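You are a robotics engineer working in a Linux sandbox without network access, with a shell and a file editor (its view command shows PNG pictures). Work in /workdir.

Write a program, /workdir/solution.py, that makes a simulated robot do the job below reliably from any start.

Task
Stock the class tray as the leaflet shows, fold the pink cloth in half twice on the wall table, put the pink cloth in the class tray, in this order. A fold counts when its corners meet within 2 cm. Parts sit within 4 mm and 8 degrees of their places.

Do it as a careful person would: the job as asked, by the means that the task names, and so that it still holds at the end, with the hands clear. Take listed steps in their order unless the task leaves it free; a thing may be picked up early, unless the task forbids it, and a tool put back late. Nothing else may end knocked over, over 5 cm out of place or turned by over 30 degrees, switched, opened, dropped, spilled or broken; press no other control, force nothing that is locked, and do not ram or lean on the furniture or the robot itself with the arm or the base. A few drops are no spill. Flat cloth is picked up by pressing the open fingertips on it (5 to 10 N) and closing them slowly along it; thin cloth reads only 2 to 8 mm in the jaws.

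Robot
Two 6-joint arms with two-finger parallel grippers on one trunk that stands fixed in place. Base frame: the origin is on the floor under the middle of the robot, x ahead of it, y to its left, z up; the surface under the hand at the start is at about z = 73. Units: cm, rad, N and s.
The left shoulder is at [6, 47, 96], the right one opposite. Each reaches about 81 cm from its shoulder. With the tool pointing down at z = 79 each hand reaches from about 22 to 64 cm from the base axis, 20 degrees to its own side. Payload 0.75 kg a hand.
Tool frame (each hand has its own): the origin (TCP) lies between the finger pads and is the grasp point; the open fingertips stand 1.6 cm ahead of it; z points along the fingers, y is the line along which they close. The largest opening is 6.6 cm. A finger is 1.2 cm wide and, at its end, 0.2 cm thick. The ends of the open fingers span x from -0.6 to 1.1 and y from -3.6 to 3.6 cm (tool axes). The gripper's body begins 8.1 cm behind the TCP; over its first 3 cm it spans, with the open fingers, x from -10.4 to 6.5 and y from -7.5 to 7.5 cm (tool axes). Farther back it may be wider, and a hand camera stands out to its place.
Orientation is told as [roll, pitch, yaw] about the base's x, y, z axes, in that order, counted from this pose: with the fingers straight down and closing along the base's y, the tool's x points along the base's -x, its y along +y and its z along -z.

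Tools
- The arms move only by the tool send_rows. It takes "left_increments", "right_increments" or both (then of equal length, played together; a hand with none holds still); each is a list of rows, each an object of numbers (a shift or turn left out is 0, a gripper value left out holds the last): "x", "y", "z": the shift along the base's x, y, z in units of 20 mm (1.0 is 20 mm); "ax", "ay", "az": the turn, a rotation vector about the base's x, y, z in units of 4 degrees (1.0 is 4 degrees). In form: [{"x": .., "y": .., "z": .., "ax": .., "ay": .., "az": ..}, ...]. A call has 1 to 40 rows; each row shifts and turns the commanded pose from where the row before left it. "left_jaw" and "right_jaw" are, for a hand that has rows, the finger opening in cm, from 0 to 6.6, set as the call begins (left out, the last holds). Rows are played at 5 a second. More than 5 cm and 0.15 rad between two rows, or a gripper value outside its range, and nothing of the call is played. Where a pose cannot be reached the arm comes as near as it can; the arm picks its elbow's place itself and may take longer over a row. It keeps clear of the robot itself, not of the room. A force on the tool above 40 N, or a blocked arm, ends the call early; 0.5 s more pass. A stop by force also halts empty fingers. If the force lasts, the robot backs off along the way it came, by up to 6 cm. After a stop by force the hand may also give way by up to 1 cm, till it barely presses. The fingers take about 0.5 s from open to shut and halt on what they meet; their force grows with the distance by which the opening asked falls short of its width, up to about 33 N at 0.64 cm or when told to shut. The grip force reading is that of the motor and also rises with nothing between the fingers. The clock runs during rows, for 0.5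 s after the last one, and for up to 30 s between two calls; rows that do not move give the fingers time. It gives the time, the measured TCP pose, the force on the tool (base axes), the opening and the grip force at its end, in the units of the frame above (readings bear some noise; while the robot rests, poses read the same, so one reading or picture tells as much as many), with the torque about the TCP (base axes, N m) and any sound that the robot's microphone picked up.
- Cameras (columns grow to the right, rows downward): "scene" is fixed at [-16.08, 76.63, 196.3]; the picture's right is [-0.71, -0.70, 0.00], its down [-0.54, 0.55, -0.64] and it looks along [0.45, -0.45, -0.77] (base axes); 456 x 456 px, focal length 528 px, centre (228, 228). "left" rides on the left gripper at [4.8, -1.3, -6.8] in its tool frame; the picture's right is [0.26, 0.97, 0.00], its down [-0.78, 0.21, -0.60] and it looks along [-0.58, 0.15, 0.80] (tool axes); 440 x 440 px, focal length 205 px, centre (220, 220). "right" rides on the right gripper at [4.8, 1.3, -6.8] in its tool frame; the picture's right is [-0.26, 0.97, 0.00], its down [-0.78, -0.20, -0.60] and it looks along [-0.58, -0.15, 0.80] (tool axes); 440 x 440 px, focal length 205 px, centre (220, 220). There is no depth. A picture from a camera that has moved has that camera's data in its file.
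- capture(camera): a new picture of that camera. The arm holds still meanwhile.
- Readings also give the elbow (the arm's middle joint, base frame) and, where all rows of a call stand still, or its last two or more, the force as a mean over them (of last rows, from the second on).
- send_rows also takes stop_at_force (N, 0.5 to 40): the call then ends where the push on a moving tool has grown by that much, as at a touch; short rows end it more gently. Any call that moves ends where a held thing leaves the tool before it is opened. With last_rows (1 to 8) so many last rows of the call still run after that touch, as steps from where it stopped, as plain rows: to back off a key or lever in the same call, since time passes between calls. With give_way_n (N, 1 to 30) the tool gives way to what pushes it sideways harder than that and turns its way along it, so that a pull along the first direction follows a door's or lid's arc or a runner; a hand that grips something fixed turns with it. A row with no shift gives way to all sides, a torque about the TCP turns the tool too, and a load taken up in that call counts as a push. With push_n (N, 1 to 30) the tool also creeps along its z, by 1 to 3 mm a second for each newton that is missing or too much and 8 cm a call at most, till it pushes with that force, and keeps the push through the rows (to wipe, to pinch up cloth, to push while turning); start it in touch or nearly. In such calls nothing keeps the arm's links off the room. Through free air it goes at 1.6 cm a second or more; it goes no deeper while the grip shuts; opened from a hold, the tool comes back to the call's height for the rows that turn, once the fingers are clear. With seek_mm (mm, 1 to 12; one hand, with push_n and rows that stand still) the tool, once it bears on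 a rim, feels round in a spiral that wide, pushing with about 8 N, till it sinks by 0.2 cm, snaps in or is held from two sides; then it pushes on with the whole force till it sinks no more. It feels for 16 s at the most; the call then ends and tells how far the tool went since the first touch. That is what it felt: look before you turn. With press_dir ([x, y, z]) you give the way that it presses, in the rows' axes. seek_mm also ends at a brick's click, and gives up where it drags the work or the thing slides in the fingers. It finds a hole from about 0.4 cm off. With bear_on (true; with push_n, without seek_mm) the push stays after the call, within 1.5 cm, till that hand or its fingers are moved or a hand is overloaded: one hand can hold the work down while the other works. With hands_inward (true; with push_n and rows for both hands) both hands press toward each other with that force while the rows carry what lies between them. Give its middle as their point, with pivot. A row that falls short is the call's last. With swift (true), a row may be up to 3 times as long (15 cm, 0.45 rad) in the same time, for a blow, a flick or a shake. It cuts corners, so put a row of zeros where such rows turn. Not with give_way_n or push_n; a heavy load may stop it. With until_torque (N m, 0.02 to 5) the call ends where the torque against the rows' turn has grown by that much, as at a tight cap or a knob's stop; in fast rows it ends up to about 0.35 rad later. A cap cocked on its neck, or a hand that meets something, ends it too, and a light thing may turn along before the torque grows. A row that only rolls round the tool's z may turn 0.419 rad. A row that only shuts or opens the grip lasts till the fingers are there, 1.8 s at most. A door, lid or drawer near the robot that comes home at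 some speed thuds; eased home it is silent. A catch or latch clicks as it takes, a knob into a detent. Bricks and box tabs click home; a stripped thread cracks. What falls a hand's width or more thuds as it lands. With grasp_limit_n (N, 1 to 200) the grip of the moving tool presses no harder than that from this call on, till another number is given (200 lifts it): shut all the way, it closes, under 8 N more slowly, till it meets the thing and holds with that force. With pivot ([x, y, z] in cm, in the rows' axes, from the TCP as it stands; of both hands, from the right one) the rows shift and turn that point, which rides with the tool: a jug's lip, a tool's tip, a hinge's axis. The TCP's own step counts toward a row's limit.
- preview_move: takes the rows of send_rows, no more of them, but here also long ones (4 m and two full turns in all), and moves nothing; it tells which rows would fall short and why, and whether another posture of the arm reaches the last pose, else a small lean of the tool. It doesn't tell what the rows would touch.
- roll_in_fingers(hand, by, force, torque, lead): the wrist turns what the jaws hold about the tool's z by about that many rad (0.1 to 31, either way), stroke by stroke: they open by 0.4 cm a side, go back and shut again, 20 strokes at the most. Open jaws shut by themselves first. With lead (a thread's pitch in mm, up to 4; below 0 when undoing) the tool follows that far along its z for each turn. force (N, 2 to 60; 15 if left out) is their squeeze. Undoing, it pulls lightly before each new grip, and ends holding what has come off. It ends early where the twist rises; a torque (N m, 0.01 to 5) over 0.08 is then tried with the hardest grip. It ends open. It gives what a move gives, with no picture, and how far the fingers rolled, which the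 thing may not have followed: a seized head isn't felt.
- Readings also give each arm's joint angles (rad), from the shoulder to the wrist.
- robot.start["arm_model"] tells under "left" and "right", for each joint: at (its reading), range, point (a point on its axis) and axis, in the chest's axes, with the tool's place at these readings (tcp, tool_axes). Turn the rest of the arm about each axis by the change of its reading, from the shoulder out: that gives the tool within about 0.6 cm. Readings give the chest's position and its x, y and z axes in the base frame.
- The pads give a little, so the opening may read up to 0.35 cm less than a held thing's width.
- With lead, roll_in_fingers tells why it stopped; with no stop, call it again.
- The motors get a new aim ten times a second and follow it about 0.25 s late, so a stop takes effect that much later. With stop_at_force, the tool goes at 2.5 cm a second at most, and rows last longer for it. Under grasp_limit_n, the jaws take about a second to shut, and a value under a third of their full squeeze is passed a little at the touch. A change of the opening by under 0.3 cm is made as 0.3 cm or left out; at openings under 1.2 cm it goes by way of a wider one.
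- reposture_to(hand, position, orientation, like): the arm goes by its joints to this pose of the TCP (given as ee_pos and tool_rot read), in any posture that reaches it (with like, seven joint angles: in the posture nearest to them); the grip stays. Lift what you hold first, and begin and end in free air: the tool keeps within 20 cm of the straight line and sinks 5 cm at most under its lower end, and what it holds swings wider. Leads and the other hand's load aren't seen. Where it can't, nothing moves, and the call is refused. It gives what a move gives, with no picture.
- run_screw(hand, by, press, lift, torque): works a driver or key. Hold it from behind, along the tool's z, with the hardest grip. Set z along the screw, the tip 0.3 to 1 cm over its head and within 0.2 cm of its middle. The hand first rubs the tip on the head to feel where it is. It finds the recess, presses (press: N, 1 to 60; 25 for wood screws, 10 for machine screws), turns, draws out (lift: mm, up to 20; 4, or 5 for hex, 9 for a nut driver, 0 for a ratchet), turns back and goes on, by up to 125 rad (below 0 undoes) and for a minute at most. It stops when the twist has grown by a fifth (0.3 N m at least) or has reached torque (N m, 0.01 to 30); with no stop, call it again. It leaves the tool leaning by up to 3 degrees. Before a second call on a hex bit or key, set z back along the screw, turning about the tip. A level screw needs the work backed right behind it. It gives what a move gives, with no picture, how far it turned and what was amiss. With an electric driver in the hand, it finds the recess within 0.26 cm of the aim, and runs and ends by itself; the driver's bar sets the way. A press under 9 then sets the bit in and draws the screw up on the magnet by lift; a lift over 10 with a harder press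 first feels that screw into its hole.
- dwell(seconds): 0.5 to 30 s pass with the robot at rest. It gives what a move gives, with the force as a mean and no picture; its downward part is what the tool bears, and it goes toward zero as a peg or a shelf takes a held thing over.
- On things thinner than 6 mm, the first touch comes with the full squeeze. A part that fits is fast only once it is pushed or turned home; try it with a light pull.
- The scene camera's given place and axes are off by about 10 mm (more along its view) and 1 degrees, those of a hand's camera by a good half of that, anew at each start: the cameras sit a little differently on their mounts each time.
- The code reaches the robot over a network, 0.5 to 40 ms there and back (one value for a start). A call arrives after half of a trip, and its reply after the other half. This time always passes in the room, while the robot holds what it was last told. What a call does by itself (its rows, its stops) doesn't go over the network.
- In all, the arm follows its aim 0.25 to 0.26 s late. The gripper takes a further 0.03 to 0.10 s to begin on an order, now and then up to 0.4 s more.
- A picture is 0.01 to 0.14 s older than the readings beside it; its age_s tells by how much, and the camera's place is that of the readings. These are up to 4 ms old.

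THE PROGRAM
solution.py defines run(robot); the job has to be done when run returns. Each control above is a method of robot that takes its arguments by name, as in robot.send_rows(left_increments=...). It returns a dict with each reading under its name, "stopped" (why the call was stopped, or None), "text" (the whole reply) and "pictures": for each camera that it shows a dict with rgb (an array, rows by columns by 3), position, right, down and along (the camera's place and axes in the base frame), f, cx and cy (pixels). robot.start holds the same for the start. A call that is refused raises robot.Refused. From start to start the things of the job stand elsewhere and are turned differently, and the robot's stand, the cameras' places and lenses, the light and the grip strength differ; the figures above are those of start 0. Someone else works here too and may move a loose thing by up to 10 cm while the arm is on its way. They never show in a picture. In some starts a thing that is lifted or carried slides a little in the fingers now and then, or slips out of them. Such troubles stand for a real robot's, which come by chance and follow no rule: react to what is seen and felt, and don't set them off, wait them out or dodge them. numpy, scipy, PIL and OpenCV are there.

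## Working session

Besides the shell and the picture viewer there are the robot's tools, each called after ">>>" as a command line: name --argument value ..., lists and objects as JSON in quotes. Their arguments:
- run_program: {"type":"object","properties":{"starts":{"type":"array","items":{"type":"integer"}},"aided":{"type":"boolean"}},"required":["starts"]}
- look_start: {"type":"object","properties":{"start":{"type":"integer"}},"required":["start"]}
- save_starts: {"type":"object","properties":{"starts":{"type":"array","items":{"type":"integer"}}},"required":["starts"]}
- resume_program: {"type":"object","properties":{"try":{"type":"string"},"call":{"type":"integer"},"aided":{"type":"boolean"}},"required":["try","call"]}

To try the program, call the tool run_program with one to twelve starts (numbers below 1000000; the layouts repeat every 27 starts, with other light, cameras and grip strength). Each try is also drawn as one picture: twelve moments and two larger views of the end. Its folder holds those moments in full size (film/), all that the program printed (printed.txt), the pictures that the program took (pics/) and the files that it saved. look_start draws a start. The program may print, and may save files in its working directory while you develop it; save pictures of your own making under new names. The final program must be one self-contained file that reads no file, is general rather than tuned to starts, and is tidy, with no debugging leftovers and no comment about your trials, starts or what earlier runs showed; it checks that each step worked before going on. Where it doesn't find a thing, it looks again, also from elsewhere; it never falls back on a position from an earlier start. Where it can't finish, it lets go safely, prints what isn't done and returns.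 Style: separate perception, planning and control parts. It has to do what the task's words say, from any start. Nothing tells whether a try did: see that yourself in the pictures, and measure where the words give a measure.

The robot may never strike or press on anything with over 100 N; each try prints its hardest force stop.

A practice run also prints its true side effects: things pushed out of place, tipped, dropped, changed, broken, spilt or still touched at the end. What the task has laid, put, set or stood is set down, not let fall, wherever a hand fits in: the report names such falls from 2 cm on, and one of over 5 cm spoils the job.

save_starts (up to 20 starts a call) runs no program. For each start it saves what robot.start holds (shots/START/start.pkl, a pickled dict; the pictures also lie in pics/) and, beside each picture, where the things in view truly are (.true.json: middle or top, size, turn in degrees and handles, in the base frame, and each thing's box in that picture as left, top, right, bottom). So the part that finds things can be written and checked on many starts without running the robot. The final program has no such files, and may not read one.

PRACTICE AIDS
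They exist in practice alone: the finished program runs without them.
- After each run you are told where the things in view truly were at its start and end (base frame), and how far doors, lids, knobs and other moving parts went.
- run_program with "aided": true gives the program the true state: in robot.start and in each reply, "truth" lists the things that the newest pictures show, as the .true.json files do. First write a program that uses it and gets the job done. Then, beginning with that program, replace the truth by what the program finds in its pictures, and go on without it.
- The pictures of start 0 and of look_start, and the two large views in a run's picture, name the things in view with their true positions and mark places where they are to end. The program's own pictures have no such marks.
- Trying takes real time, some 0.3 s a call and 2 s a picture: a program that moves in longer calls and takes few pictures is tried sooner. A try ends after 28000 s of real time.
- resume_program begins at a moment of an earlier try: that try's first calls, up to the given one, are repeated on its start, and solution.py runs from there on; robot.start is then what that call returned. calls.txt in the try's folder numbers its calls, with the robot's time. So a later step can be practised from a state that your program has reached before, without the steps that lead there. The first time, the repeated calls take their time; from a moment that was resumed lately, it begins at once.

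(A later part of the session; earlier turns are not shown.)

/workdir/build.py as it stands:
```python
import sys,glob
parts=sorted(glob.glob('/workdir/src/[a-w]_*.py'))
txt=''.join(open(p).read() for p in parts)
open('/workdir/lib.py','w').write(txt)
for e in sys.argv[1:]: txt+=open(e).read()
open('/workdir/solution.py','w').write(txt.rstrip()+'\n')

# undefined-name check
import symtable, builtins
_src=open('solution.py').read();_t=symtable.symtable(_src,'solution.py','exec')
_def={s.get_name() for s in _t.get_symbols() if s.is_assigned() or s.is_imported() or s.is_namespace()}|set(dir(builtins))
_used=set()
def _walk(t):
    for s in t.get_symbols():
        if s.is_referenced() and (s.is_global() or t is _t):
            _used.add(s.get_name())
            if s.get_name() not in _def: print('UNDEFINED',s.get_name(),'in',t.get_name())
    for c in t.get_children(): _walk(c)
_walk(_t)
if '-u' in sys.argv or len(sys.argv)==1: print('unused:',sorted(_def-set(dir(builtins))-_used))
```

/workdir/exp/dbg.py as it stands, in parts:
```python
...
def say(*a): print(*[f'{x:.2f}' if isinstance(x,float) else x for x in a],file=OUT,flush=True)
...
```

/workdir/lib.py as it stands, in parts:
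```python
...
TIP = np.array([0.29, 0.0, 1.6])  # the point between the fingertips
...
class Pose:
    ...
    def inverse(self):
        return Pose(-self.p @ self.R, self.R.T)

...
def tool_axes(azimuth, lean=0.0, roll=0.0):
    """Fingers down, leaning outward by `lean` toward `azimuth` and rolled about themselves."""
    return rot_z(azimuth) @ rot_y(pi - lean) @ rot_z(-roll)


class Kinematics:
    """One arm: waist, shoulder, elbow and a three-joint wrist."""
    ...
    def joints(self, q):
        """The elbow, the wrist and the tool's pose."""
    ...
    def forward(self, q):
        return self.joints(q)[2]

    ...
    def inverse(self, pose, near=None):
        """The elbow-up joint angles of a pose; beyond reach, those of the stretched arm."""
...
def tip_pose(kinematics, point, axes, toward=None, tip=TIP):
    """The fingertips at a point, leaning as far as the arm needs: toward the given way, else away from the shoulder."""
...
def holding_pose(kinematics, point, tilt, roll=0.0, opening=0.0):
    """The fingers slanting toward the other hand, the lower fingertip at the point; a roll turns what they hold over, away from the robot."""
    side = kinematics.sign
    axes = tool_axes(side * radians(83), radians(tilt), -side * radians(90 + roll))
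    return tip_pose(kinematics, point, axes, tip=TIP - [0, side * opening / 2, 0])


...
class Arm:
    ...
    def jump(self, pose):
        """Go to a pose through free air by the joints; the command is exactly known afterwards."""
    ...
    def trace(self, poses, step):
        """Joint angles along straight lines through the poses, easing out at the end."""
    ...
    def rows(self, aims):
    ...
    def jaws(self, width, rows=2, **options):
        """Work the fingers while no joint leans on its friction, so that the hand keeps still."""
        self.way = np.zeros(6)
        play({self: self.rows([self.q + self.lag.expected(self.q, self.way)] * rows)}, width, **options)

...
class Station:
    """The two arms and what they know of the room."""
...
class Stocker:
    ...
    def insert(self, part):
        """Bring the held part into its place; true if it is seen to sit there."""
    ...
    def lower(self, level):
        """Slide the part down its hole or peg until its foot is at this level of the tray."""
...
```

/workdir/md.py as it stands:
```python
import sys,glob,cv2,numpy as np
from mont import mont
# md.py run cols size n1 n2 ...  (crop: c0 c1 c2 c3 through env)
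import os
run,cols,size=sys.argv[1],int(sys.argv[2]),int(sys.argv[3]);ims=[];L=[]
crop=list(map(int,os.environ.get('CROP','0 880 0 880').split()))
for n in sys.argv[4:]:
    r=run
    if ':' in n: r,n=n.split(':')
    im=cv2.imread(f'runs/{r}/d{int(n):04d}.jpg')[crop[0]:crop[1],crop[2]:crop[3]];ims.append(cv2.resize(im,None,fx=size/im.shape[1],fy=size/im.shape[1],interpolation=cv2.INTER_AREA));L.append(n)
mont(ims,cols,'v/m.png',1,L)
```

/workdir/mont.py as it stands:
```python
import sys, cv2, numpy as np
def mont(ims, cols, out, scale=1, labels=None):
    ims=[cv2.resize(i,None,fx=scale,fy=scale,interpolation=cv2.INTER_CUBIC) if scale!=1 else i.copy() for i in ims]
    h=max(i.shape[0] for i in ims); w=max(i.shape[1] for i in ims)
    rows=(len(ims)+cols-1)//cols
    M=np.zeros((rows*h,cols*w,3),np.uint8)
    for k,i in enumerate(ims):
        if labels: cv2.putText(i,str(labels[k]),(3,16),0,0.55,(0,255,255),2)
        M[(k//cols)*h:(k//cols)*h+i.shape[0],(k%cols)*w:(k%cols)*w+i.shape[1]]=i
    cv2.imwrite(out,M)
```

```bash
cd /workdir; for d in runs/073_start*; do echo $d; sed -n '/^lean/,$p' $d/out.txt | grep -v tilt | cut -c1-130; done
```

```text
runs/073_start272
lean [0, 2] [array([0.79, 1.43]), array([1.16, 0.67])] aimed off [np.float64(-0.2782776181624982), np.float64(0.2499374031807804)]
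    48 l      [0.13 7.   8.6 ] 1 True [-0.16 -0.17 15.6 ] -0 True
    49 r      [0.2  6.96 8.61] 1 True [-0.03 -7.35  8.72] -2 True
    50 lr      [-0.14  0.05  2.89] 4 True [ 0.05 -0.03  2.81] 2 True
    51 lr      [ 0.07 -0.16  1.14] 3 True [-0.07  0.03  1.07] 4 True
    52 lr      [-0.08 -0.06  0.43] 4 True [0.1  0.29 0.75] 4 True
    53 lr      [ 0.18 -0.18  0.24] 7 True [0.15 0.35 0.16] 2 True
    54 lr push [ 0.48 -0.35  0.24] 14 True [0.29 0.49 0.12] 13 True
    55 lr push [ 0.51 -0.38  0.22] 12 False [0.39 0.57 0.1 ] 12 False
    56 lr push [ 0.55 -0.39  0.2 ] 13 False [0.44 0.62 0.11] 13 False
    57 lr push [ 0.58 -0.4   0.2 ] 14 False [0.44 0.62 0.1 ] 12 False
    58 lr push [ 0.59 -0.4   0.2 ] 13 False [0.45 0.64 0.09] 13 False
    59 lr push [ 0.6 -0.4  0.2] 14 False [0.5  0.67 0.09] 14 False
P pressed [0.9 0.1 0.4 0. ]
    61 lr push [ 0.76 -0.49  0.2 ] 14 False [0.51 0.75 0.08] 14 False
    62 lr      [ 0.84 -0.57  0.21] 11 False [0.51 0.75 0.09] 14 False
P pinch [ 2.7 -0.9  2.2 -1.5] 0.21 0.19
P tent [np.float64(0.8832780197145098), np.float64(-0.7217052089962692)] 39.4 25.9 73.1 | 35.7 -7.9 73.1 | 57.9 -9.2 73.1 | 60.2 2
end 66 89.30 90.60 1.30
runs/073_start275
lean [0, 5] [array([0.7 , 1.62]), array([1.16, 0.68])] aimed off [np.float64(0.0620891440773903), np.float64(-0.01068753235453812)
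    46 l      [0.02 6.92 8.64] 4 True [-0.07  0.05 14.02] 0 True
    47 r      [-0.03  6.97  8.54] 4 True [-0.   -7.15  8.56] -3 True
    48 lr      [-0.15  0.05  2.89] 3 True [0.08 0.1  3.05] 2 True
    49 lr      [ 0.06 -0.14  0.96] 4 True [0.14 0.21 1.3 ] 3 True
    50 r      [ 0.08 -0.15  0.98] 3 True [ 0.   -0.09  1.29] -1 True
    51 lr      [0.11 0.01 0.5 ] 4 True [0.18 0.11 0.62] 3 True
    52 lr      [ 0.18 -0.03 -0.  ] 4 True [0.13 0.03 0.17] 5 True
    53 lr push [ 0.57 -0.21 -0.05] 14 True [0.38 0.26 0.15] 12 True
    54 lr push [ 0.71 -0.32 -0.04] 12 False [0.44 0.35 0.15] 13 False
    55 lr push [ 0.71 -0.33 -0.04] 11 False [0.44 0.36 0.15] 13 False
    56 lr push [ 0.72 -0.33 -0.05] 13 False [0.46 0.41 0.17] 12 False
    57 lr push [ 0.73 -0.33 -0.05] 13 False [0.55 0.48 0.16] 13 False
    58 lr push [ 0.74 -0.33 -0.05] 14 False [0.55 0.48 0.16] 15 False
    59 lr push [ 0.8  -0.34 -0.07] 16 False [0.55 0.48 0.16] 14 False
P pressed [0.7 0.  0.6 0. ]
    61 lr push [ 0.92 -0.46 -0.07] 14 False [0.56 0.54 0.16] 14 False
    62 lr      [ 0.92 -0.46 -0.06] 13 False [0.56 0.54 0.16] 14 False
P pinch [ 2.6 -1.1  2.  -1.5] 0.31 0.22
P tent [np.float64(0.3456687782988439), np.float64(-0.41535214613718097)] 36.3 28.6 73.1 | 35.9 -5.3 73.1 | 56.8 -5.1 73.1 | 57.0 
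end 66 84.90 91.19 1.23
runs/073_start276
lean [0, 0] [array([0.8, 1.4]), array([0.87, 1.26])] aimed off [np.float64(-0.5029631291239838), np.float64(-0.49304544466578193)]
    47 l      [-0.11  7.03  8.58] 2 True [ 0.17 -0.02 14.99] -0 True
    48 r      [-0.1   6.97  8.53] 2 True [ 0.09 -6.97  8.51] -3 True
    49 lr      [-0.2   0.09  2.98] 3 True [-0.1  -0.02  3.04] 2 True
    50 lr      [-0.06 -0.08  1.  ] 5 True [0.09 0.17 1.17] 3 True
    51 lr      [0.11 0.05 0.38] 4 True [-0.1  -0.11  0.27] 4 True
    52 lr      [0.18 0.01 0.28] 11 True [0.18 0.11 0.21] 8 True
    53 lr push [ 0.29 -0.08  0.28] 13 True [0.43 0.31 0.21] 14 True
    54 lr push [ 0.29 -0.07  0.28] 14 False [0.53 0.45 0.16] 13 False
    55 lr push [ 0.28 -0.07  0.28] 12 False [0.53 0.45 0.16] 13 False
    56 lr push [ 0.3  -0.08  0.27] 14 False [0.54 0.46 0.16] 14 False
    57 lr push [ 0.34 -0.07  0.28] 15 False [0.55 0.46 0.16] 12 False
P pressed [0.2 0.  0.9 0. ]
    59 lr push [ 0.49 -0.27  0.28] 14 False [0.67 0.59 0.18] 14 False
    60 lr      [ 0.49 -0.26  0.28] 14 False [0.67 0.59 0.18] 14 False
P pinch [ 1.9 -1.2  2.4 -1.3] 0.15 0.18
P tent [np.float64(1.31480937957555), np.float64(0.5650059813174977)] 34.8 18.5 73.1 | 34.8 -15.5 73.1 | 55.9 -15.2 73.1 | 56.7 17
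end 64 86.40 87.13 1.25
runs/073_start277
lean [0, 0] [array([0.63, 1.76]), array([1.03, 0.94])] aimed off [np.float64(0.6802809883728926), np.float64(-0.0969775528266581)]
    47 l      [0.04 7.11 8.6 ] 3 True [ 0.15  0.03 15.16] -3 True
    48 r      [0.09 7.06 8.61] 3 True [ 0.1  -6.99  8.59] -3 True
    49 lr      [-0.03  0.06  3.12] 2 True [-0.11 -0.15  3.09] 2 True
    50 lr      [-0.   -0.19  1.09] 4 True [0.11 0.37 1.12] 3 True
    51 r      [ 0.01 -0.2   1.06] 4 True [ 0.11 -0.08  1.01] -3 True
    52 lr      [0.04 0.02 0.44] 3 True [-0.09 -0.33  0.13] 4 True
    53 lr      [0.19 0.04 0.  ] 7 True [0.27 0.13 0.13] 6 True
    54 lr push [ 0.39 -0.1   0.02] 14 True [0.46 0.43 0.13] 12 True
    55 lr push [ 0.45 -0.15 -0.01] 12 False [0.55 0.7  0.11] 12 False
    56 lr push [ 0.46 -0.15 -0.01] 15 False [0.56 0.7  0.11] 12 False
    57 lr push [ 0.48 -0.18 -0.03] 13 False [0.58 0.76 0.11] 13 False
    58 lr push [ 0.69 -0.26 -0.03] 16 False [0.59 0.77 0.11] 13 False
    59 lr push [ 0.62 -0.23 -0.01] 9 False [0.59 0.77 0.11] 14 False
    60 lr push [ 0.63 -0.24 -0.02] 13 False [0.62 0.83 0.09] 15 False
P pressed [0.7 0.2 1.1 0. ]
    62 lr push [ 0.67 -0.34 -0.02] 12 False [0.71 0.98 0.1 ] 13 False
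    63 lr      [ 0.66 -0.35 -0.02] 13 False [0.7  0.98 0.1 ] 14 False
P pinch [ 2.4 -1.3  2.7 -1.1] 0.23 0.23
P tent [np.float64(-1.5612597629259284), np.float64(-0.11508682757633437)] 31.6 27.4 73.1 | 31.4 -6.6 73.1 | 53.0 -6.0 73.1 | 52.5
end 67 91.70 92.19 1.24
runs/073_start281
lean [0, 0] [array([0.65, 1.73]), array([1.07, 0.85])] aimed off [np.float64(-0.19287500759403287), np.float64(-0.4802868065654948
    47 l      [0.14 7.05 8.59] 2 True [ 0.06  0.06 15.14] -0 True
    48 r      [0.17 7.   8.61] 2 True [ 0.07 -7.07  8.52] -2 True
    49 lr      [-0.02  0.12  3.05] 3 True [-0.11 -0.03  3.06] 1 True
    50 lr      [ 0.09 -0.08  1.13] 5 True [0.11 0.22 1.06] 4 True
    51 r      [ 0.11 -0.1   1.11] 5 True [0.02 0.02 1.01] -2 True
    52 lr      [ 0.15 -0.17  0.55] 4 True [-0.1  -0.22  0.16] 3 True
    53 lr      [ 0.17 -0.06 -0.03] 6 True [ 0.17 -0.01 -0.03] 6 True
    54 lr push [ 0.45 -0.2  -0.04] 16 True [ 0.38  0.24 -0.02] 13 True
    55 lr push [ 0.49 -0.24 -0.05] 11 False [ 0.4   0.25 -0.02] 13 False
    56 lr push [ 0.51 -0.26 -0.07] 15 False [ 0.47  0.35 -0.02] 12 False
    57 lr push [ 0.53 -0.26 -0.07] 14 False [ 0.48  0.36 -0.03] 13 False
P pressed [0.5 0.  0.8 0.1]
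    59 lr push [ 0.67 -0.36 -0.08] 15 False [ 0.6   0.56 -0.03] 13 False
    60 lr      [ 0.71 -0.37 -0.08] 15 False [ 0.6   0.57 -0.03] 13 False
P pinch [ 2.1 -1.3  2.5 -1. ] 0.18 0.16
P tent [np.float64(0.901652813514005), np.float64(2.376573561098226)] 32.7 24.4 73.1 | 35.5 -9.4 73.3 | 56.5 -6.5 73.1 | 53.1 26.0
end 64 89.10 93.11 1.29
runs/073_start293
lean [0, 4] [array([0.71, 1.59]), array([1.16, 0.67])] aimed off [np.float64(0.1177218329657137), np.float64(-0.009807409689109647
    71 l      [-0.01  6.89  8.45] 5 True [ 0.13  0.03 16.07] 2 True
    72 r      [-0.05  6.94  8.39] 4 True [ 0.02 -7.16  8.67] -3 True
    73 lr      [-0.06  0.06  3.23] 4 True [-0.09 -0.07  3.08] 2 True
    74 lr      [ 0.17 -0.13  1.05] 3 True [0.04 0.07 0.95] 3 True
    75 l      [0.01 0.13 1.02] -2 True [0.05 0.09 0.91] 4 True
    76 lr      [-0.13  0.04  0.31] 4 True [0.16 0.15 0.55] 10 True
    77 lr      [-0.14 -0.03 -0.19] 7 True [0.2  0.24 0.56] 11 True
    78 lr push [ 0.1  -0.14 -0.2 ] 16 True [0.21 0.25 0.55] 12 True
    79 lr push [ 0.13 -0.15 -0.2 ] 12 False [0.28 0.31 0.54] 15 False
    80 lr push [ 0.15 -0.17 -0.2 ] 14 False [0.27 0.31 0.55] 12 False
    81 lr push [ 0.14 -0.2  -0.2 ] 13 False [0.3  0.32 0.54] 13 False
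P pressed [0.3 0.1 0.1 0. ]
    83 lr push [ 0.27 -0.32 -0.2 ] 14 False [0.22 0.56 0.57] 14 False
    84 lr      [ 0.27 -0.32 -0.21] 15 False [0.22 0.56 0.56] 13 False
P pinch [ 1.9 -1.2  1.6 -1.6] 0.20 0.20
P tent [np.float64(0.009159098958605227), np.float64(0.1488336778421342)] 37.6 28.3 73.1 | 35.8 -5.4 73.1 | 57.4 -5.4 73.1 | 57.5 
end 88 116.30 120.60 1.42
runs/073_start297
lean [0, 0] [array([0.88, 1.26]), array([1., 1.])] aimed off [np.float64(-0.29397287782833104), np.float64(-0.09110202376800203)]
    47 l      [0.1  7.09 8.54] 1 True [ 0.1  -0.03 15.04] -2 True
    48 r      [0.15 7.04 8.55] 2 True [-0.03 -7.09  8.62] -4 True
    49 lr      [-0.01  0.16  3.03] 3 True [-0.   -0.14  2.97] 2 True
    50 lr      [ 0.   -0.02  1.04] 4 True [0.09 0.11 1.01] 4 True
    51 lr      [-0.11 -0.03  0.27] 4 True [0.11 0.12 0.5 ] 4 True
    52 lr      [ 0.09 -0.28 -0.1 ] 4 True [0.19 0.2  0.15] 5 True
    53 lr push [ 0.48 -0.56 -0.12] 14 True [0.44 0.41 0.14] 15 True
    54 lr push [ 0.51 -0.62 -0.12] 13 False [0.53 0.5  0.13] 12 False
    55 lr push [ 0.51 -0.64 -0.13] 12 False [0.59 0.62 0.12] 12 False
    56 lr push [ 0.53 -0.65 -0.13] 13 False [0.6  0.62 0.12] 13 False
    57 lr push [ 0.54 -0.66 -0.13] 12 False [0.6  0.62 0.12] 12 False
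    58 lr push [ 0.59 -0.67 -0.14] 14 False [0.61 0.63 0.12] 14 False
    59 lr push [ 0.58 -0.67 -0.13] 12 False [0.61 0.63 0.12] 13 False
    60 lr push [ 0.65 -0.74 -0.16] 14 False [0.69 0.67 0.12] 17 False
    61 lr push [ 0.81 -0.79 -0.14] 16 False [0.69 0.66 0.11] 16 False
P pressed [1.2 0.4 0.6 0. ]
    63 lr push [ 0.77 -0.88 -0.15] 13 False [0.71 0.71 0.12] 14 False
    64 lr      [ 0.77 -0.87 -0.14] 14 False [0.7  0.71 0.12] 15 False
P pinch [ 2.7 -1.4  2.2 -1.2] 0.15 0.27
P tent [np.float64(0.1830553742401122), np.float64(0.03365602896741393)] 38.4 20.2 73.1 | 37.8 -13.7 73.1 | 58.6 -13.4 73.1 | 58.9
end 68 90.80 97.72 1.24
runs/073_start298
lean [0, 0] [array([0.9 , 1.21]), array([1.17, 0.66])] aimed off [np.float64(-0.20342845227191475), np.float64(-0.3659847768322635
    47 l      [-0.09  7.02  8.65] 2 True [ 0.01 -0.04 15.12] 0 True
    48 r      [-0.03  6.93  8.65] 3 True [ 0.08 -7.09  8.56] -2 True
    49 lr      [0.02 0.09 3.01] 4 True [-0.07 -0.01  2.98] 2 True
    50 lr      [ 0.11 -0.12  1.12] 3 True [0.23 0.26 1.18] 4 True
    51 r      [ 0.11 -0.14  1.09] 4 True [ 0.17 -0.01  1.18] -3 True
    52 lr      [-0.05 -0.04  0.44] 3 True [-0.19 -0.14  0.07] 4 True
    53 lr      [-0.17 -0.06 -0.03] 5 True [ 0.11  0.18 -0.06] 3 True
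    54 lr push [ 0.04 -0.16 -0.05] 14 True [ 0.4   0.43 -0.18] 13 True
    55 lr push [ 0.1  -0.2  -0.06] 14 False [ 0.51  0.53 -0.19] 12 False
    56 lr push [ 0.12 -0.2  -0.06] 14 False [ 0.51  0.54 -0.21] 12 False
P pressed [ 0.4  0.   0.5 -0.1]
    58 lr push [ 0.28 -0.23 -0.05] 14 False [ 0.48  0.78 -0.23] 14 False
    59 lr      [ 0.29 -0.23 -0.05] 14 False [ 0.48  0.78 -0.22] 15 False
P pinch [ 2.  -1.4  2.3 -1.3] 0.20 0.20
P tent [np.float64(0.5568436376380532), np.float64(0.516370101281538)] 40.0 20.0 73.1 | 41.7 -14.0 73.1 | 62.6 -12.7 73.1 | 61.4 2
end 63 85.90 85.09 1.26
```

```bash
cd /workdir && for s in 275 272; do echo == $s; sed -n '/closed/,$p' runs/069_start$s/out.txt | cut -c1-200; done; echo == 295; sed -n '/ f1 /,$p' runs/069_start295/out.txt | cut -c1-200 | tail -18
```

```text
== 275
P 153 closed -0.6 0.1 0.1 | 0.3 -1.9 2.1 | -0.8 -0.8 2.8 | 0.0 0.4 -0.0 spread 3.1 0.17 tip [-2.04 -3.16  1.22]
P 162 done -0.5 0.0 0.1 | 0.8 -1.8 -0.0 | -0.4 0.2 0.2 | 0.2 0.2 -0.0 spread 2.3 1.46 tip [-1.9   0.97 10.79]
  165 packet [37.71  3.28 54.21  3.52 53.81 17.29 36.74 17.13] T 52.5 17.1 73.2 | 53.8 15.3 73.1 | 52.6 17.3 73.3 | 53.2 17.3 73.1 spread 2.3
  167 packet [37.91  3.23 54.49  3.53 53.59 17.36 36.95 17.1 ] T 52.5 17.1 73.2 | 53.8 15.3 73.1 | 52.6 17.3 73.3 | 53.2 17.3 73.1 spread 2.3
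packet size [ 0.21 -0.01]
DONE fold 167
KEPT 167
  clear 19.50 1.81 [ 1.27  1.04  1.14 -1.21  0.74  0.22]
  low [-0.09 -0.04  0.06] [ -3.3 -11.1   5.9]
  under [-0.3   0.23  0.05] [ -7.5 -13.9   7.2]
P 172 under 15.0 7.8 0.1 | 16.4 6.0 -0.0 | 15.1 8.0 0.2 | 15.7 8.0 -0.0 spread 2.4 6.58 tip [3.69 1.65 2.65]
P 178 spine 15.0 7.8 0.1 | 16.4 6.1 -0.0 | 15.0 8.1 0.2 | 15.7 8.0 -0.0 spread 2.4 0.84 tip [2.2  0.62 1.4 ]
P 181 stow -11.1 24.8 -0.4 | -5.3 15.0 -0.3 | 2.6 20.7 3.9 | 1.0 21.6 2.8 spread 14.9 0.17 tip [-0.79 18.6  18.35]
P 183 stow -5.0 14.9 -0.4 | -3.6 12.1 1.8 | 5.8 6.2 0.1 | 4.4 7.7 0.1 spread 13.9 0.17 tip [ 0.38 -7.04  1.45]
  189 packet [ 48.17 -35.5   60.33 -33.    56.63  -8.4   41.97 -12.57] T 47.4 -10.5 73.1 | 48.8 -13.3 75.3 | 58.2 -19.2 73.6 | 56.8 -17.7 73.6 spread 13.9
  191 packet [ 48.58 -35.8   60.66 -32.8   55.76  -8.74  41.89 -12.62] T 47.4 -10.5 73.1 | 48.8 -13.3 75.3 | 58.2 -19.2 73.6 | 56.8 -17.7 73.6 spread 13.9
stowed [-10.04 -10.23   2.17  -7.83  -1.54  16.44 -15.58  13.26] 47.4 -10.5 73.1 | 48.8 -13.3 75.3 | 58.2 -19.2 73.6 | 56.8 -17.7 73.6 spread 13.9
Traceback (most recent call last):
  File "solution.py", line 2414, in run
    try: go(robot)
         ~~^^^^^^^
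  File "solution.py", line 2454, in go
    F.stow(c);say('DONE stow',robot.n)
    ~~~~~~^^^
  File "solution.py", line 2365, in stow
    raise Trouble("the cloth does not lie wholly in the tray's big compartment")
<run_path>.Trouble: the cloth does not lie wholly in the tray's big compartment

end 191 287.50 619.46 5.25
== 272
P 213 closed 1.3 -0.7 -0.0 | -0.2 -2.1 1.9 | -0.4 -1.4 3.0 | 1.0 -0.5 -0.0 spread 3.5 0.21 tip [-1.67 -3.3   1.17]
P 222 done 1.3 0.2 -0.0 | 0.2 -1.0 0.2 | 0.4 0.3 0.1 | 0.9 0.4 -0.0 spread 1.6 1.51 tip [-1.55  0.95 10.18]
  225 packet [38.49  2.77 54.94  3.55 53.94 17.15 37.57 16.89] T 54.1 16.3 73.1 | 53.0 15.1 73.3 | 53.2 16.4 73.2 | 53.7 16.5 73.1 spread 1.6
  227 packet [38.66  2.77 55.14  3.59 53.84 17.16 37.7  16.82] T 54.1 16.3 73.1 | 53.0 15.1 73.3 | 53.2 16.4 73.2 | 53.7 16.5 73.1 spread 1.6
packet size [-0.16 -0.06]
DONE fold 227
KEPT 227
  clear 19.50 2.17 [ 1.25  1.03  1.15 -1.22  0.73  0.22]
  low [-0.12  0.1   0.22] [ -5.2 -11.6   7. ]
  under [-0.77  0.41  0.18] [-10.8 -18.3   9.9]
P 232 under 15.9 7.4 -0.0 | 14.8 6.2 0.2 | 15.0 7.5 0.1 | 15.5 7.6 -0.0 spread 1.6 6.57 tip [3.21 1.83 2.78]
P 238 spine 15.6 7.5 -0.0 | 14.4 6.4 0.2 | 14.6 7.7 0.1 | 15.3 7.7 -0.0 spread 1.6 0.27 tip [1.91 0.66 1.52]
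P 241 stow 1.2 19.9 1.9 | 0.4 20.0 1.5 | 1.7 18.9 2.9 | 2.3 19.5 2.5 spread 2.2 0.27 tip [-1.71 18.68 17.89]
P 243 stow 4.4 7.6 0.4 | 3.5 8.1 0.4 | 5.5 6.0 0.3 | 5.7 6.7 0.3 spread 2.9 0.29 tip [ 0.45 -7.    1.5 ]
  249 packet [ 45.1  -33.92  59.41 -33.38  57.98 -15.92  44.02 -16.8 ] T 56.2 -16.6 73.7 | 55.3 -16.2 73.7 | 57.4 -18.2 73.6 | 57.5 -17.6 73.6 spread 2.9
  251 packet [ 45.13 -34.05  59.34 -33.46  58.1  -15.04  44.09 -17.23] T 56.2 -16.6 73.7 | 55.3 -16.2 73.7 | 57.4 -18.2 73.6 | 57.5 -17.6 73.6 spread 2.9
stowed [-13.08  -9.25   1.14  -9.7    1.25   8.76 -12.89   7.6 ] 56.2 -16.6 73.7 | 55.3 -16.2 73.7 | 57.4 -18.2 73.6 | 57.5 -17.6 73.6 spread 2.9
DONE stow 251
end 253 385.80 747.30 5.72
== 295
P 130 shut 31.6 0.1 1.0 | -2.2 0.4 -0.7 | -2.0 -0.1 -1.6 | 28.3 -3.2 0.1 spread 33.8 0.00 tip [-1.99  1.63  3.42]
Traceback (most recent call last):
  File "solution.py", line 2414, in run
    try: go(robot)
         ~~^^^^^^^
  File "solution.py", line 2452, in go
    c=F.fold();say('DONE fold',robot.n)
  File "solution.py", line 2315, in fold
    corners = self.find_packet(self.second_fold(self.first_fold()))
                               ~~~~~~~~~~~~~~~~^^^^^^^^^^^^^^^^^^^
  File "solution.py", line 2278, in second_fold
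    self.take_open_corner(strip)
    ~~~~~~~~~~~~~~~~~~~~~^^^^^^^
  File "solution.py", line 2274, in take_open_corner
    raise Trouble("the left hand could not take the cloth's corners")
<run_path>.Trouble: the left hand could not take the cloth's corners

end 130 177.20 351.50 4.58
```

```bash
cd /workdir && cat > t45.py <<'E'
import sys,glob,re,numpy as np
np.set_printoptions(precision=1,suppress=True,linewidth=170,sign=' ')
def C(l): return np.array([list(map(float,x.split()[-3:] if i<3 else x.split()[:3])) for i,x in enumerate(l.split('|'))])
for f in sorted(sum([glob.glob(f'runs/{r}_start*/out.txt') for r in sys.argv[1:]],[])):
    L=open(f).read().split('\n');d=[l for l in L if ' done ' in l and '|' in l];s=[l for l in L if l.startswith('stowed') and '|' in l];h=[l for l in L if ' stow ' in l and '|' in l]
    w=[l.split('tip')[0].split()[-1] for l in L if re.match(r'P \d+ (spine|stow)',l)]
    if not(d and s): continue
    a=C(d[-1])[:,:2];b=C(s[-1])[:,1::-1];a-=a[3];b-=b[3];z=C(h[0])[:,2];z=z[3]-z
    sp=lambda c:np.linalg.norm(c[:,None]-c,axis=2).max().round(1)
    print(f[5:17],'along',a[:3,0],z[:3],b[:3,0],'side',a[:3,1],b[:3,1],sp(a),sp(b),*w)
E
python t45.py 066 067 068 069
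```

```text
069_start272 along [ 0.4 -0.7 -0.5] [ 0.6  1.  -0.4] [ 1.   1.4 -0.6] side [-0.2 -1.4 -0.1] [-1.3 -2.2 -0.1] 1.6 2.9 0.27 0.27 0.29
069_start275 along [-0.7  0.6 -0.6] [ 3.2  3.1 -1.1] [ 7.2  4.4 -1.5] side [-0.2 -2.   0. ] [-9.4 -8.   1.4] 2.3 13.9 0.84 0.17 0.17
069_start276 along [ 0.7  0.4  0.8] [ 0.8  0.8  0.6] [ 0.5  0.4 -0.2] side [ 0.   1.1  0. ] [-0.2  0.  -0.4] 1.2 0.7 0.00 0.26 0.26 0.26
069_start277 along [ 7.8  7.3  7.9] [ 1.5  1.3  0.6] [ 0.9  0.9  0.3] side [ 10.5  10.    8.4] [ 0.1 -1.3 -1.4] 13.1 1.6 0.27 0.27 0.27
069_start280 along [ 0.4 -0.7  0.1] [ 0.6  0.4  0. ] [ 0.4  0.  -0.5] side [ 0.4  1.5  0.8] [ 0.   0.8  1.1] 1.7 1.4 0.41 0.38 0.38
069_start281 along [-0.2 -0.3 -0.6] [ 0.6  0.3 -0.4] [ 0.6  0.5 -0.1] side [ 0.9 -0.4  0.4] [-0.2 -1.6 -0.8] 1.3 1.7 0.36 0.34 0.36
069_start292 along [ 0.7  0.6  0.9] [ 0.   0.  -0.1] [ 1.4  1.4  0.7] side [ 0.   0.7  0.2] [-0.8 -1.4 -1.2] 0.9 2.0 0.00 0.00 0.17 0.17 0.17
069_start293 along [ 1.9  0.8  1.6] [ 2.   2.1  1.5] [ 1.8  1.9  1.3] side [ 1.3  3.1  0.9] [ 1.1  0.9 -0.1] 3.2 2.1 0.00 0.36 0.34 0.34
069_start320 along [ 0.6 -0.1  0.4] [ 0.7  0.6  0. ] [ 0.3  0.3 -0.4] side [-0.1  0.3 -0.4] [ 0.  -0.3 -0.1] 0.9 0.7 0.27 0.27 0.27
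```

```bash
cd /workdir && grep -n "" runs/069_start295/out.txt | tail -34 | head -20 | cut -c1-220; python md.py 069_start295 3 520 112 118 124 130
```

```text
19:  lifted [0.18, 0.21]
20:  led [(array([-0.17, -0.07, -0.1 ]), 0.18), (array([ 0.26, -0.11,  0.1 ]), 0.21)]
21:P 108 f1 2.2 17.0 -10.8 | -0.5 -16.7 -12.4 | 0.0 -16.9 -12.2 | 3.6 15.6 -12.1 spread 34.0 0.18 tip [ 0.07 14.3  -0.1 ]
22:  led [(array([-0.02, -0.12,  0.1 ]), 0.18), (array([ 0.01, -0.21, -0.14]), 0.21)]
23:P 110 f1 17.7 -0.3 -8.9 | -15.8 2.2 -12.0 | -16.3 -0.9 -12.2 | 15.8 -3.5 -12.6 spread 34.2 0.18 tip [14.26  0.04  0.12]
24:  led [(array([-0.1 ,  0.13,  0.16]), 0.18), (array([ 0.03,  0.18, -0.01]), 0.21)]
25:P 112 f1 17.5 11.5 -1.0 | -16.3 12.1 -1.9 | -16.2 11.5 -3.1 | 14.0 8.3 -1.4 spread 33.8 0.18 tip [14.2  -0.03  0.08]
26:  120 strip [24.01  2.51 58.08  2.61 58.97 16.42 24.26 16.29] T 58.5 15.8 74.0 | 24.7 16.2 72.4 | 24.8 15.6 71.4 | 55.1 12.5 73.1 spread 33.8
27:  missing -0.14
28:  LOST AIM left [ 3.22 10.02 -4.81  8.95  4.03 -7.52] [ 0.73  0.38  2.56  2.16  0.58 -1.28]
29:  LOST AIM left [  8.69  11.59 -11.88  10.5   -0.97  -1.73] [ 0.73  0.39  2.56  2.15  0.59 -1.28]
30:P 124 under 31.6 0.1 1.0 | -2.1 0.4 -0.6 | -2.0 -0.1 -1.6 | 28.3 -3.2 0.1 spread 33.7 6.00 tip [-2.03  2.21  3.35] miss [-0.7   6.08  3.81]
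31:  LOST AIM left [  4.75   8.28 -10.32   6.6    4.61  -0.72] [ 0.74  0.4   2.55  2.16  0.59 -1.28]
32:  LOST AIM left [ 3.94  9.8  -9.45  7.55  6.79 -3.42] [ 0.75  0.4   2.55  2.17  0.59 -1.28]
33:  LOST AIM left [ 3.19 10.65 -8.64  8.56  7.83 -4.97] [ 0.74  0.4   2.54  2.15  0.6  -1.28]
34:  LOST AIM left [ 2.4  11.44 -8.09  7.78  8.69 -5.93] [ 0.74  0.4   2.54  2.17  0.6  -1.29]
35:P 130 shut 31.6 0.1 1.0 | -2.2 0.4 -0.7 | -2.0 -0.1 -1.6 | 28.3 -3.2 0.1 spread 33.8 0.00 tip [-1.99  1.63  3.42]
36:Traceback (most recent call last):
37:  File "solution.py", line 2414, in run
38:    try: go(robot)[ WARN:0@0.016] global loadsave.cpp:275 findDecoder imread_('runs/069_start295/d0118.jpg'): can't open/read file: check file path/integrity
Traceback (most recent call last):
  File "/workdir/md.py", line 10, in <module>
    im=cv2.imread(f'runs/{r}/d{int(n):04d}.jpg')[crop[0]:crop[1],crop[2]:crop[3]];ims.append(cv2.resize(im,None,fx=size/im.shape[1],fy=size/im.shape[1],interpolation=cv2.INTER_AREA));L.append(n)
       ~~~~~~~~~~~~~~~~~~~~~~~~~~~~~~~~~~~~~~~~~^^^^^^^^^^^^^^^^^^^^^^^^^^^^^^^^^
TypeError: 'NoneType' object is not subscriptable
```

```bash
cd /workdir && python - <<'E'
import cv2,glob
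from mont import mont
ims=[cv2.resize(cv2.imread(f),(600,600)) for f in ['runs/069_start295/d0124.jpg',sorted(glob.glob('runs/069_start295/film/*'))[-1]]]
mont(ims,2,'v/m.png',1,['a','b'])
E
python - <<'E'
import sys;sys.path.insert(0,'/workdir')
from lib import *
np.set_printoptions(precision=2,suppress=True,linewidth=170)
K=Kinematics('left')
for xf in (27.25,32.25):
  for y in (15.7,17.5):
    for pl in ([-2, 6, 6], [-2.4, 4, 1], [-2.3, 2.5, -2.2], [-1.6, -1.7, -2.5]):
        p=holding_pose(K,np.array([xf,y,73])+pl,43,0,6.0);q=K.inverse(p);e,w,_=K.joints(q);print(xf,y,pl,q,e,w,p.R[:,0])
print(K.joints(np.array([0.73,0.38,2.56,2.16,0.58,-1.28]))[:2],K.forward(np.array([0.73,0.38,2.56,2.16,0.58,-1.28])).R)
E
```

```text
27.25 15.7 [-2, 6, 6] [ 0.62  0.17  2.59  1.86  0.55 -1.01] [ 14.81  40.72 124.61] [24.01 34.16 96.82] [-0.99 -0.12 -0.  ]
27.25 15.7 [-2.4, 4, 1] [ 0.7   0.4   2.54  2.22  0.62 -1.34] [ 19.19  35.89 121.26] [23.61 32.16 91.82] [-0.99 -0.12 -0.  ]
27.25 15.7 [-2.3, 2.5, -2.2] [ 0.75  0.55  2.48  2.35  0.67 -1.46] [ 21.28  32.91 118.44] [23.71 30.66 88.62] [-0.99 -0.12 -0.  ]
27.25 15.7 [-1.6, -1.7, -2.5] [ 0.84  0.59  2.35  2.37  0.59 -1.36] [ 20.38  30.96 117.71] [24.41 26.46 88.32] [-0.99 -0.12 -0.  ]
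27.25 17.5 [-2, 6, 6] [ 0.55  0.15  2.62  1.81  0.58 -1.03] [ 14.78  41.62 124.8 ] [24.01 35.96 96.82] [-0.99 -0.12 -0.  ]
27.25 17.5 [-2.4, 4, 1] [ 0.64  0.39  2.58  2.18  0.65 -1.37] [ 19.67  36.88 121.42] [23.61 33.96 91.82] [-0.99 -0.12 -0.  ]
27.25 17.5 [-2.3, 2.5, -2.2] [ 0.69  0.55  2.52  2.32  0.7  -1.49] [ 21.98  33.88 118.54] [23.71 32.46 88.62] [-0.99 -0.12 -0.  ]
27.25 17.5 [-1.6, -1.7, -2.5] [ 0.79  0.58  2.4   2.35  0.63 -1.4 ] [ 20.95  31.78 117.91] [24.41 28.26 88.32] [-0.99 -0.12 -0.  ]
32.25 15.7 [-2, 6, 6] [ 0.51  0.24  2.44  1.63  0.58 -0.86] [ 17.35  40.67 123.69] [29.01 34.16 96.82] [-0.99 -0.12 -0.  ]
32.25 15.7 [-2.4, 4, 1] [ 0.58  0.45  2.4   1.95  0.59 -1.16] [ 21.29  36.96 120.51] [28.61 32.16 91.82] [-0.99 -0.12 -0.  ]
32.25 15.7 [-2.3, 2.5, -2.2] [ 0.62  0.58  2.34  2.1   0.62 -1.29] [ 23.34  34.52 117.88] [28.71 30.66 88.62] [-0.99 -0.12 -0.  ]
32.25 15.7 [-1.6, -1.7, -2.5] [ 0.72  0.62  2.22  2.11  0.56 -1.19] [ 22.73  32.32 116.98] [29.41 26.46 88.32] [-0.99 -0.12 -0.  ]
32.25 17.5 [-2, 6, 6] [ 0.45  0.23  2.47  1.6   0.61 -0.89] [ 17.34  41.56 123.88] [29.01 35.96 96.82] [-0.99 -0.12 -0.  ]
32.25 17.5 [-2.4, 4, 1] [ 0.52  0.43  2.43  1.92  0.62 -1.19] [ 21.61  38.   120.71] [28.61 33.96 91.82] [-0.99 -0.12 -0.  ]
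32.25 17.5 [-2.3, 2.5, -2.2] [ 0.57  0.57  2.38  2.07  0.64 -1.32] [ 23.84  35.58 118.06] [28.71 32.46 88.62] [-0.99 -0.12 -0.  ]
32.25 17.5 [-1.6, -1.7, -2.5] [ 0.68  0.61  2.27  2.1   0.58 -1.23] [ 23.18  33.25 117.24] [29.41 28.26 88.32] [-0.99 -0.12 -0.  ]
(array([ 18.41,  35.89, 121.65]), array([22.89, 31.89, 92.26])) [[-1.   -0.08  0.04]
 [-0.09  0.75 -0.65]
 [ 0.02 -0.65 -0.76]]
```

View /workdir/v/m.png

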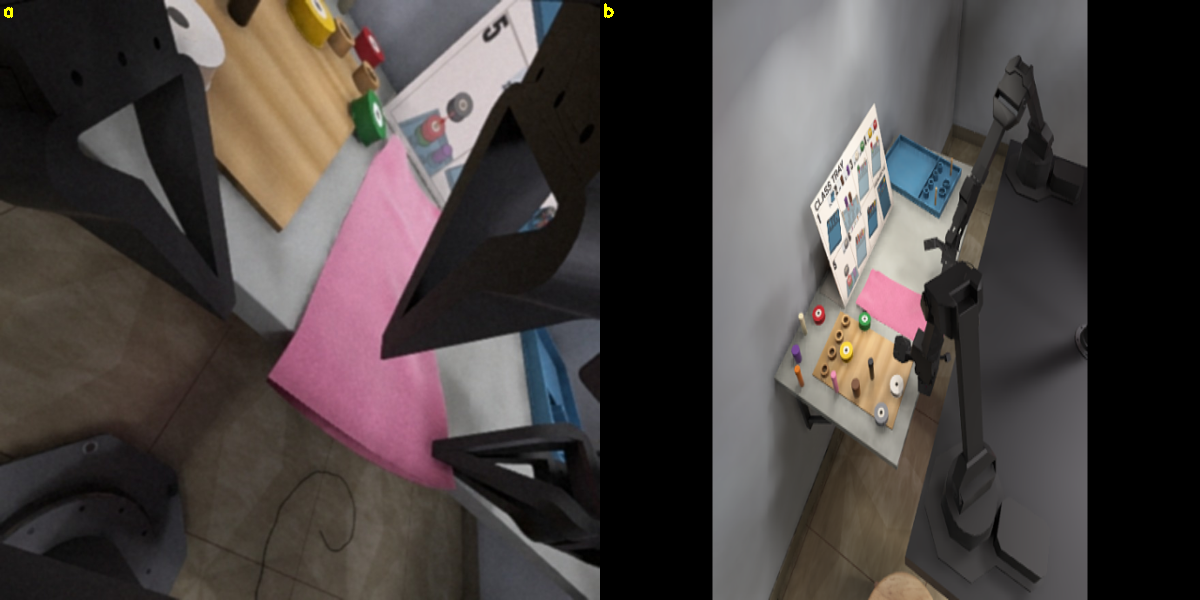

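```bash
cd /workdir && cat > exp/t4.py <<'E'
def go(robot):
    st=Station(robot);L,R=st.arms;K=L.kinematics
    def hp(point,tilt,az,opening=6.0): return tip_pose(K,point,tool_axes(-radians(az),radians(tilt),radians(90)),tip=TIP+[0,opening/2,0])
    L.jump(hp(np.array([25,22,82.]),43,83));L.jaws(6.0);first=True
    for az,tilt in ((83,43),(88,43),(93,43),(83,36),(88,36)):
      for y in (14.5,16,18):
        res=[]
        for xf in (26.0,26.4,26.8,27.2,27.6):
            e=np.array([xf,y,73]);ways=[hp(e+pl,tilt,az) for pl in ([-2,6,6],[-2.4,4,1],[-2.3,2.5,-2.2],[-1.7,-0.3,-2.5],[-1.6,-1.7,-2.5])]
            aim=L.aim.copy();rows=L.rows(L.trace(ways,1.5));L.aim=aim
            r=robot.preview_move(left_increments=rows);bad='short' in r['text'] and 'no row' not in r['text'].lower()
            if first or (xf==26.8 and y==16): say(r['text'][:420]);first=False
            res.append(len(r['text']))
        say(az,tilt,y,res)
E
python build.py exp/dbg.py exp/t4.py
```

```text
(no output)
```

>>> run_program --starts '[295]'

```text
start 295: the program ran to its end; ended at 4 s after 77 calls; force stops 0; side effects: none; picture: runs/074_start295/film.png
truly, at the start (base frame, cm): class tray middle [55.2, -39.7, 76.4], turned 82.0 degrees; ribbon spool middle [52.3, 19.5, 74.4], turned 72.0 degrees; ribbon spool middle [34.2, 30.0, 74.5], turned -138.0 degrees; ribbon spool middle [69.3, 24.6, 73.9], turned -137.0 degrees; ribbon spool middle [54.1, 29.6, 74.5], turned -49.0 degrees; ribbon spool middle [36.1, 37.9, 74.5], turned 73.0 degrees; stamen tube middle [43.1, 31.1, 77.0], turned 43.0 degrees; stamen tube middle [64.7, 42.3, 76.4], turned 96.0 degrees; stamen tube middle [71.6, 30.6, 76.4], turned -115.0 degrees; stamen tube middle [52.7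, 38.8, 77.0], turned 120.0 degrees; tint pot middle [69.7, 37.6, 75.1], turned 103.0 degrees; tint pot middle [46.1, 36.6, 75.7], turned -96.0 degrees; pink cloth middle [45.7, -3.5, 73.1], its own corners [[31.8, 13.0, 73.1], [31.7, -20.2, 73.1], [59.4, -19.6, 73.1], [59.6, 12.5, 73.1]], 98% lying open; wall table top [51.0, -5.0, 73.0], turned -90.0 degrees; class tray top [60.9, -40.5, 73.5], turned 82.0 degrees; leaflet middle [67.0, -2.7, 87.7], turned -92.0 degrees
truly, at the end (base frame, cm): class tray middle [55.2, -39.7, 76.4], turned 82.0 degrees; ribbon spool middle [52.3, 19.5, 74.4], turned 72.0 degrees; ribbon spool middle [34.2, 30.0, 74.5], turned -138.0 degrees; ribbon spool middle [69.3, 24.6, 73.9], turned -137.0 degrees; ribbon spool middle [54.1, 29.6, 74.5], turned -49.0 degrees; ribbon spool middle [36.1, 37.9, 74.5], turned 73.0 degrees; stamen tube middle [43.1, 31.1, 77.0], turned 43.0 degrees; stamen tube middle [64.7, 42.3, 76.4], turned 96.0 degrees; stamen tube middle [71.6, 30.6, 76.4], turned -115.0 degrees; stamen tube middle [52.7, 38.8, 77.0], turned 120.0 degrees; tint pot middle [69.7, 37.6, 75.1], turned 103.0 degrees; tint pot middle [46.1, 36.6, 75.7], turned -96.0 degrees; pink cloth middle [45.7, -3.5, 73.1], its own corners [[31.8, 13.0, 73.1], [31.7, -20.2, 73.1], [59.4, -19.6, 73.1], [59.6, 12.5, 73.1]], 98% lying open; wall table top [51.0, -5.0, 73.0], turned -90.0 degrees; class tray top [60.9, -40.5, 73.5], turned 82.0 degrees; parts board middle [47.2, 29.5, 74.1], turned -90.0 degrees
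```

```bash
cd /workdir && cat runs/074_start295/out.txt | cut -c1-450
```

```text
left hand would fall short: row 8, 9, 10 (row 8: the arm would meet the robot's body; short by 1.1 cm and 0.0 rad; another posture of the arm reaches the last pose)
83 43 14.50 [164, 164, 21, 21, 21]
every row is in reach
83 43 16 [164, 163, 21, 21, 21]
83 43 18 [164, 164, 21, 21, 21]
88 43 14.50 [164, 160, 21, 21, 21]
every row is in reach
88 43 16 [164, 160, 21, 21, 21]
88 43 18 [164, 160, 21, 21, 21]
93 43 14.50 [165, 21, 21, 21, 21]
every row is in reach
93 43 16 [165, 21, 21, 21, 21]
93 43 18 [165, 21, 21, 21, 21]
83 36 14.50 [164, 164, 21, 21, 21]
every row is in reach
83 36 16 [164, 164, 21, 21, 21]
83 36 18 [164, 164, 21, 21, 21]
88 36 14.50 [164, 157, 21, 21, 21]
every row is in reach
88 36 16 [164, 157, 21, 21, 21]
88 36 18 [164, 157, 21, 21, 21]
end 77 3.50 14.62 0.67
```

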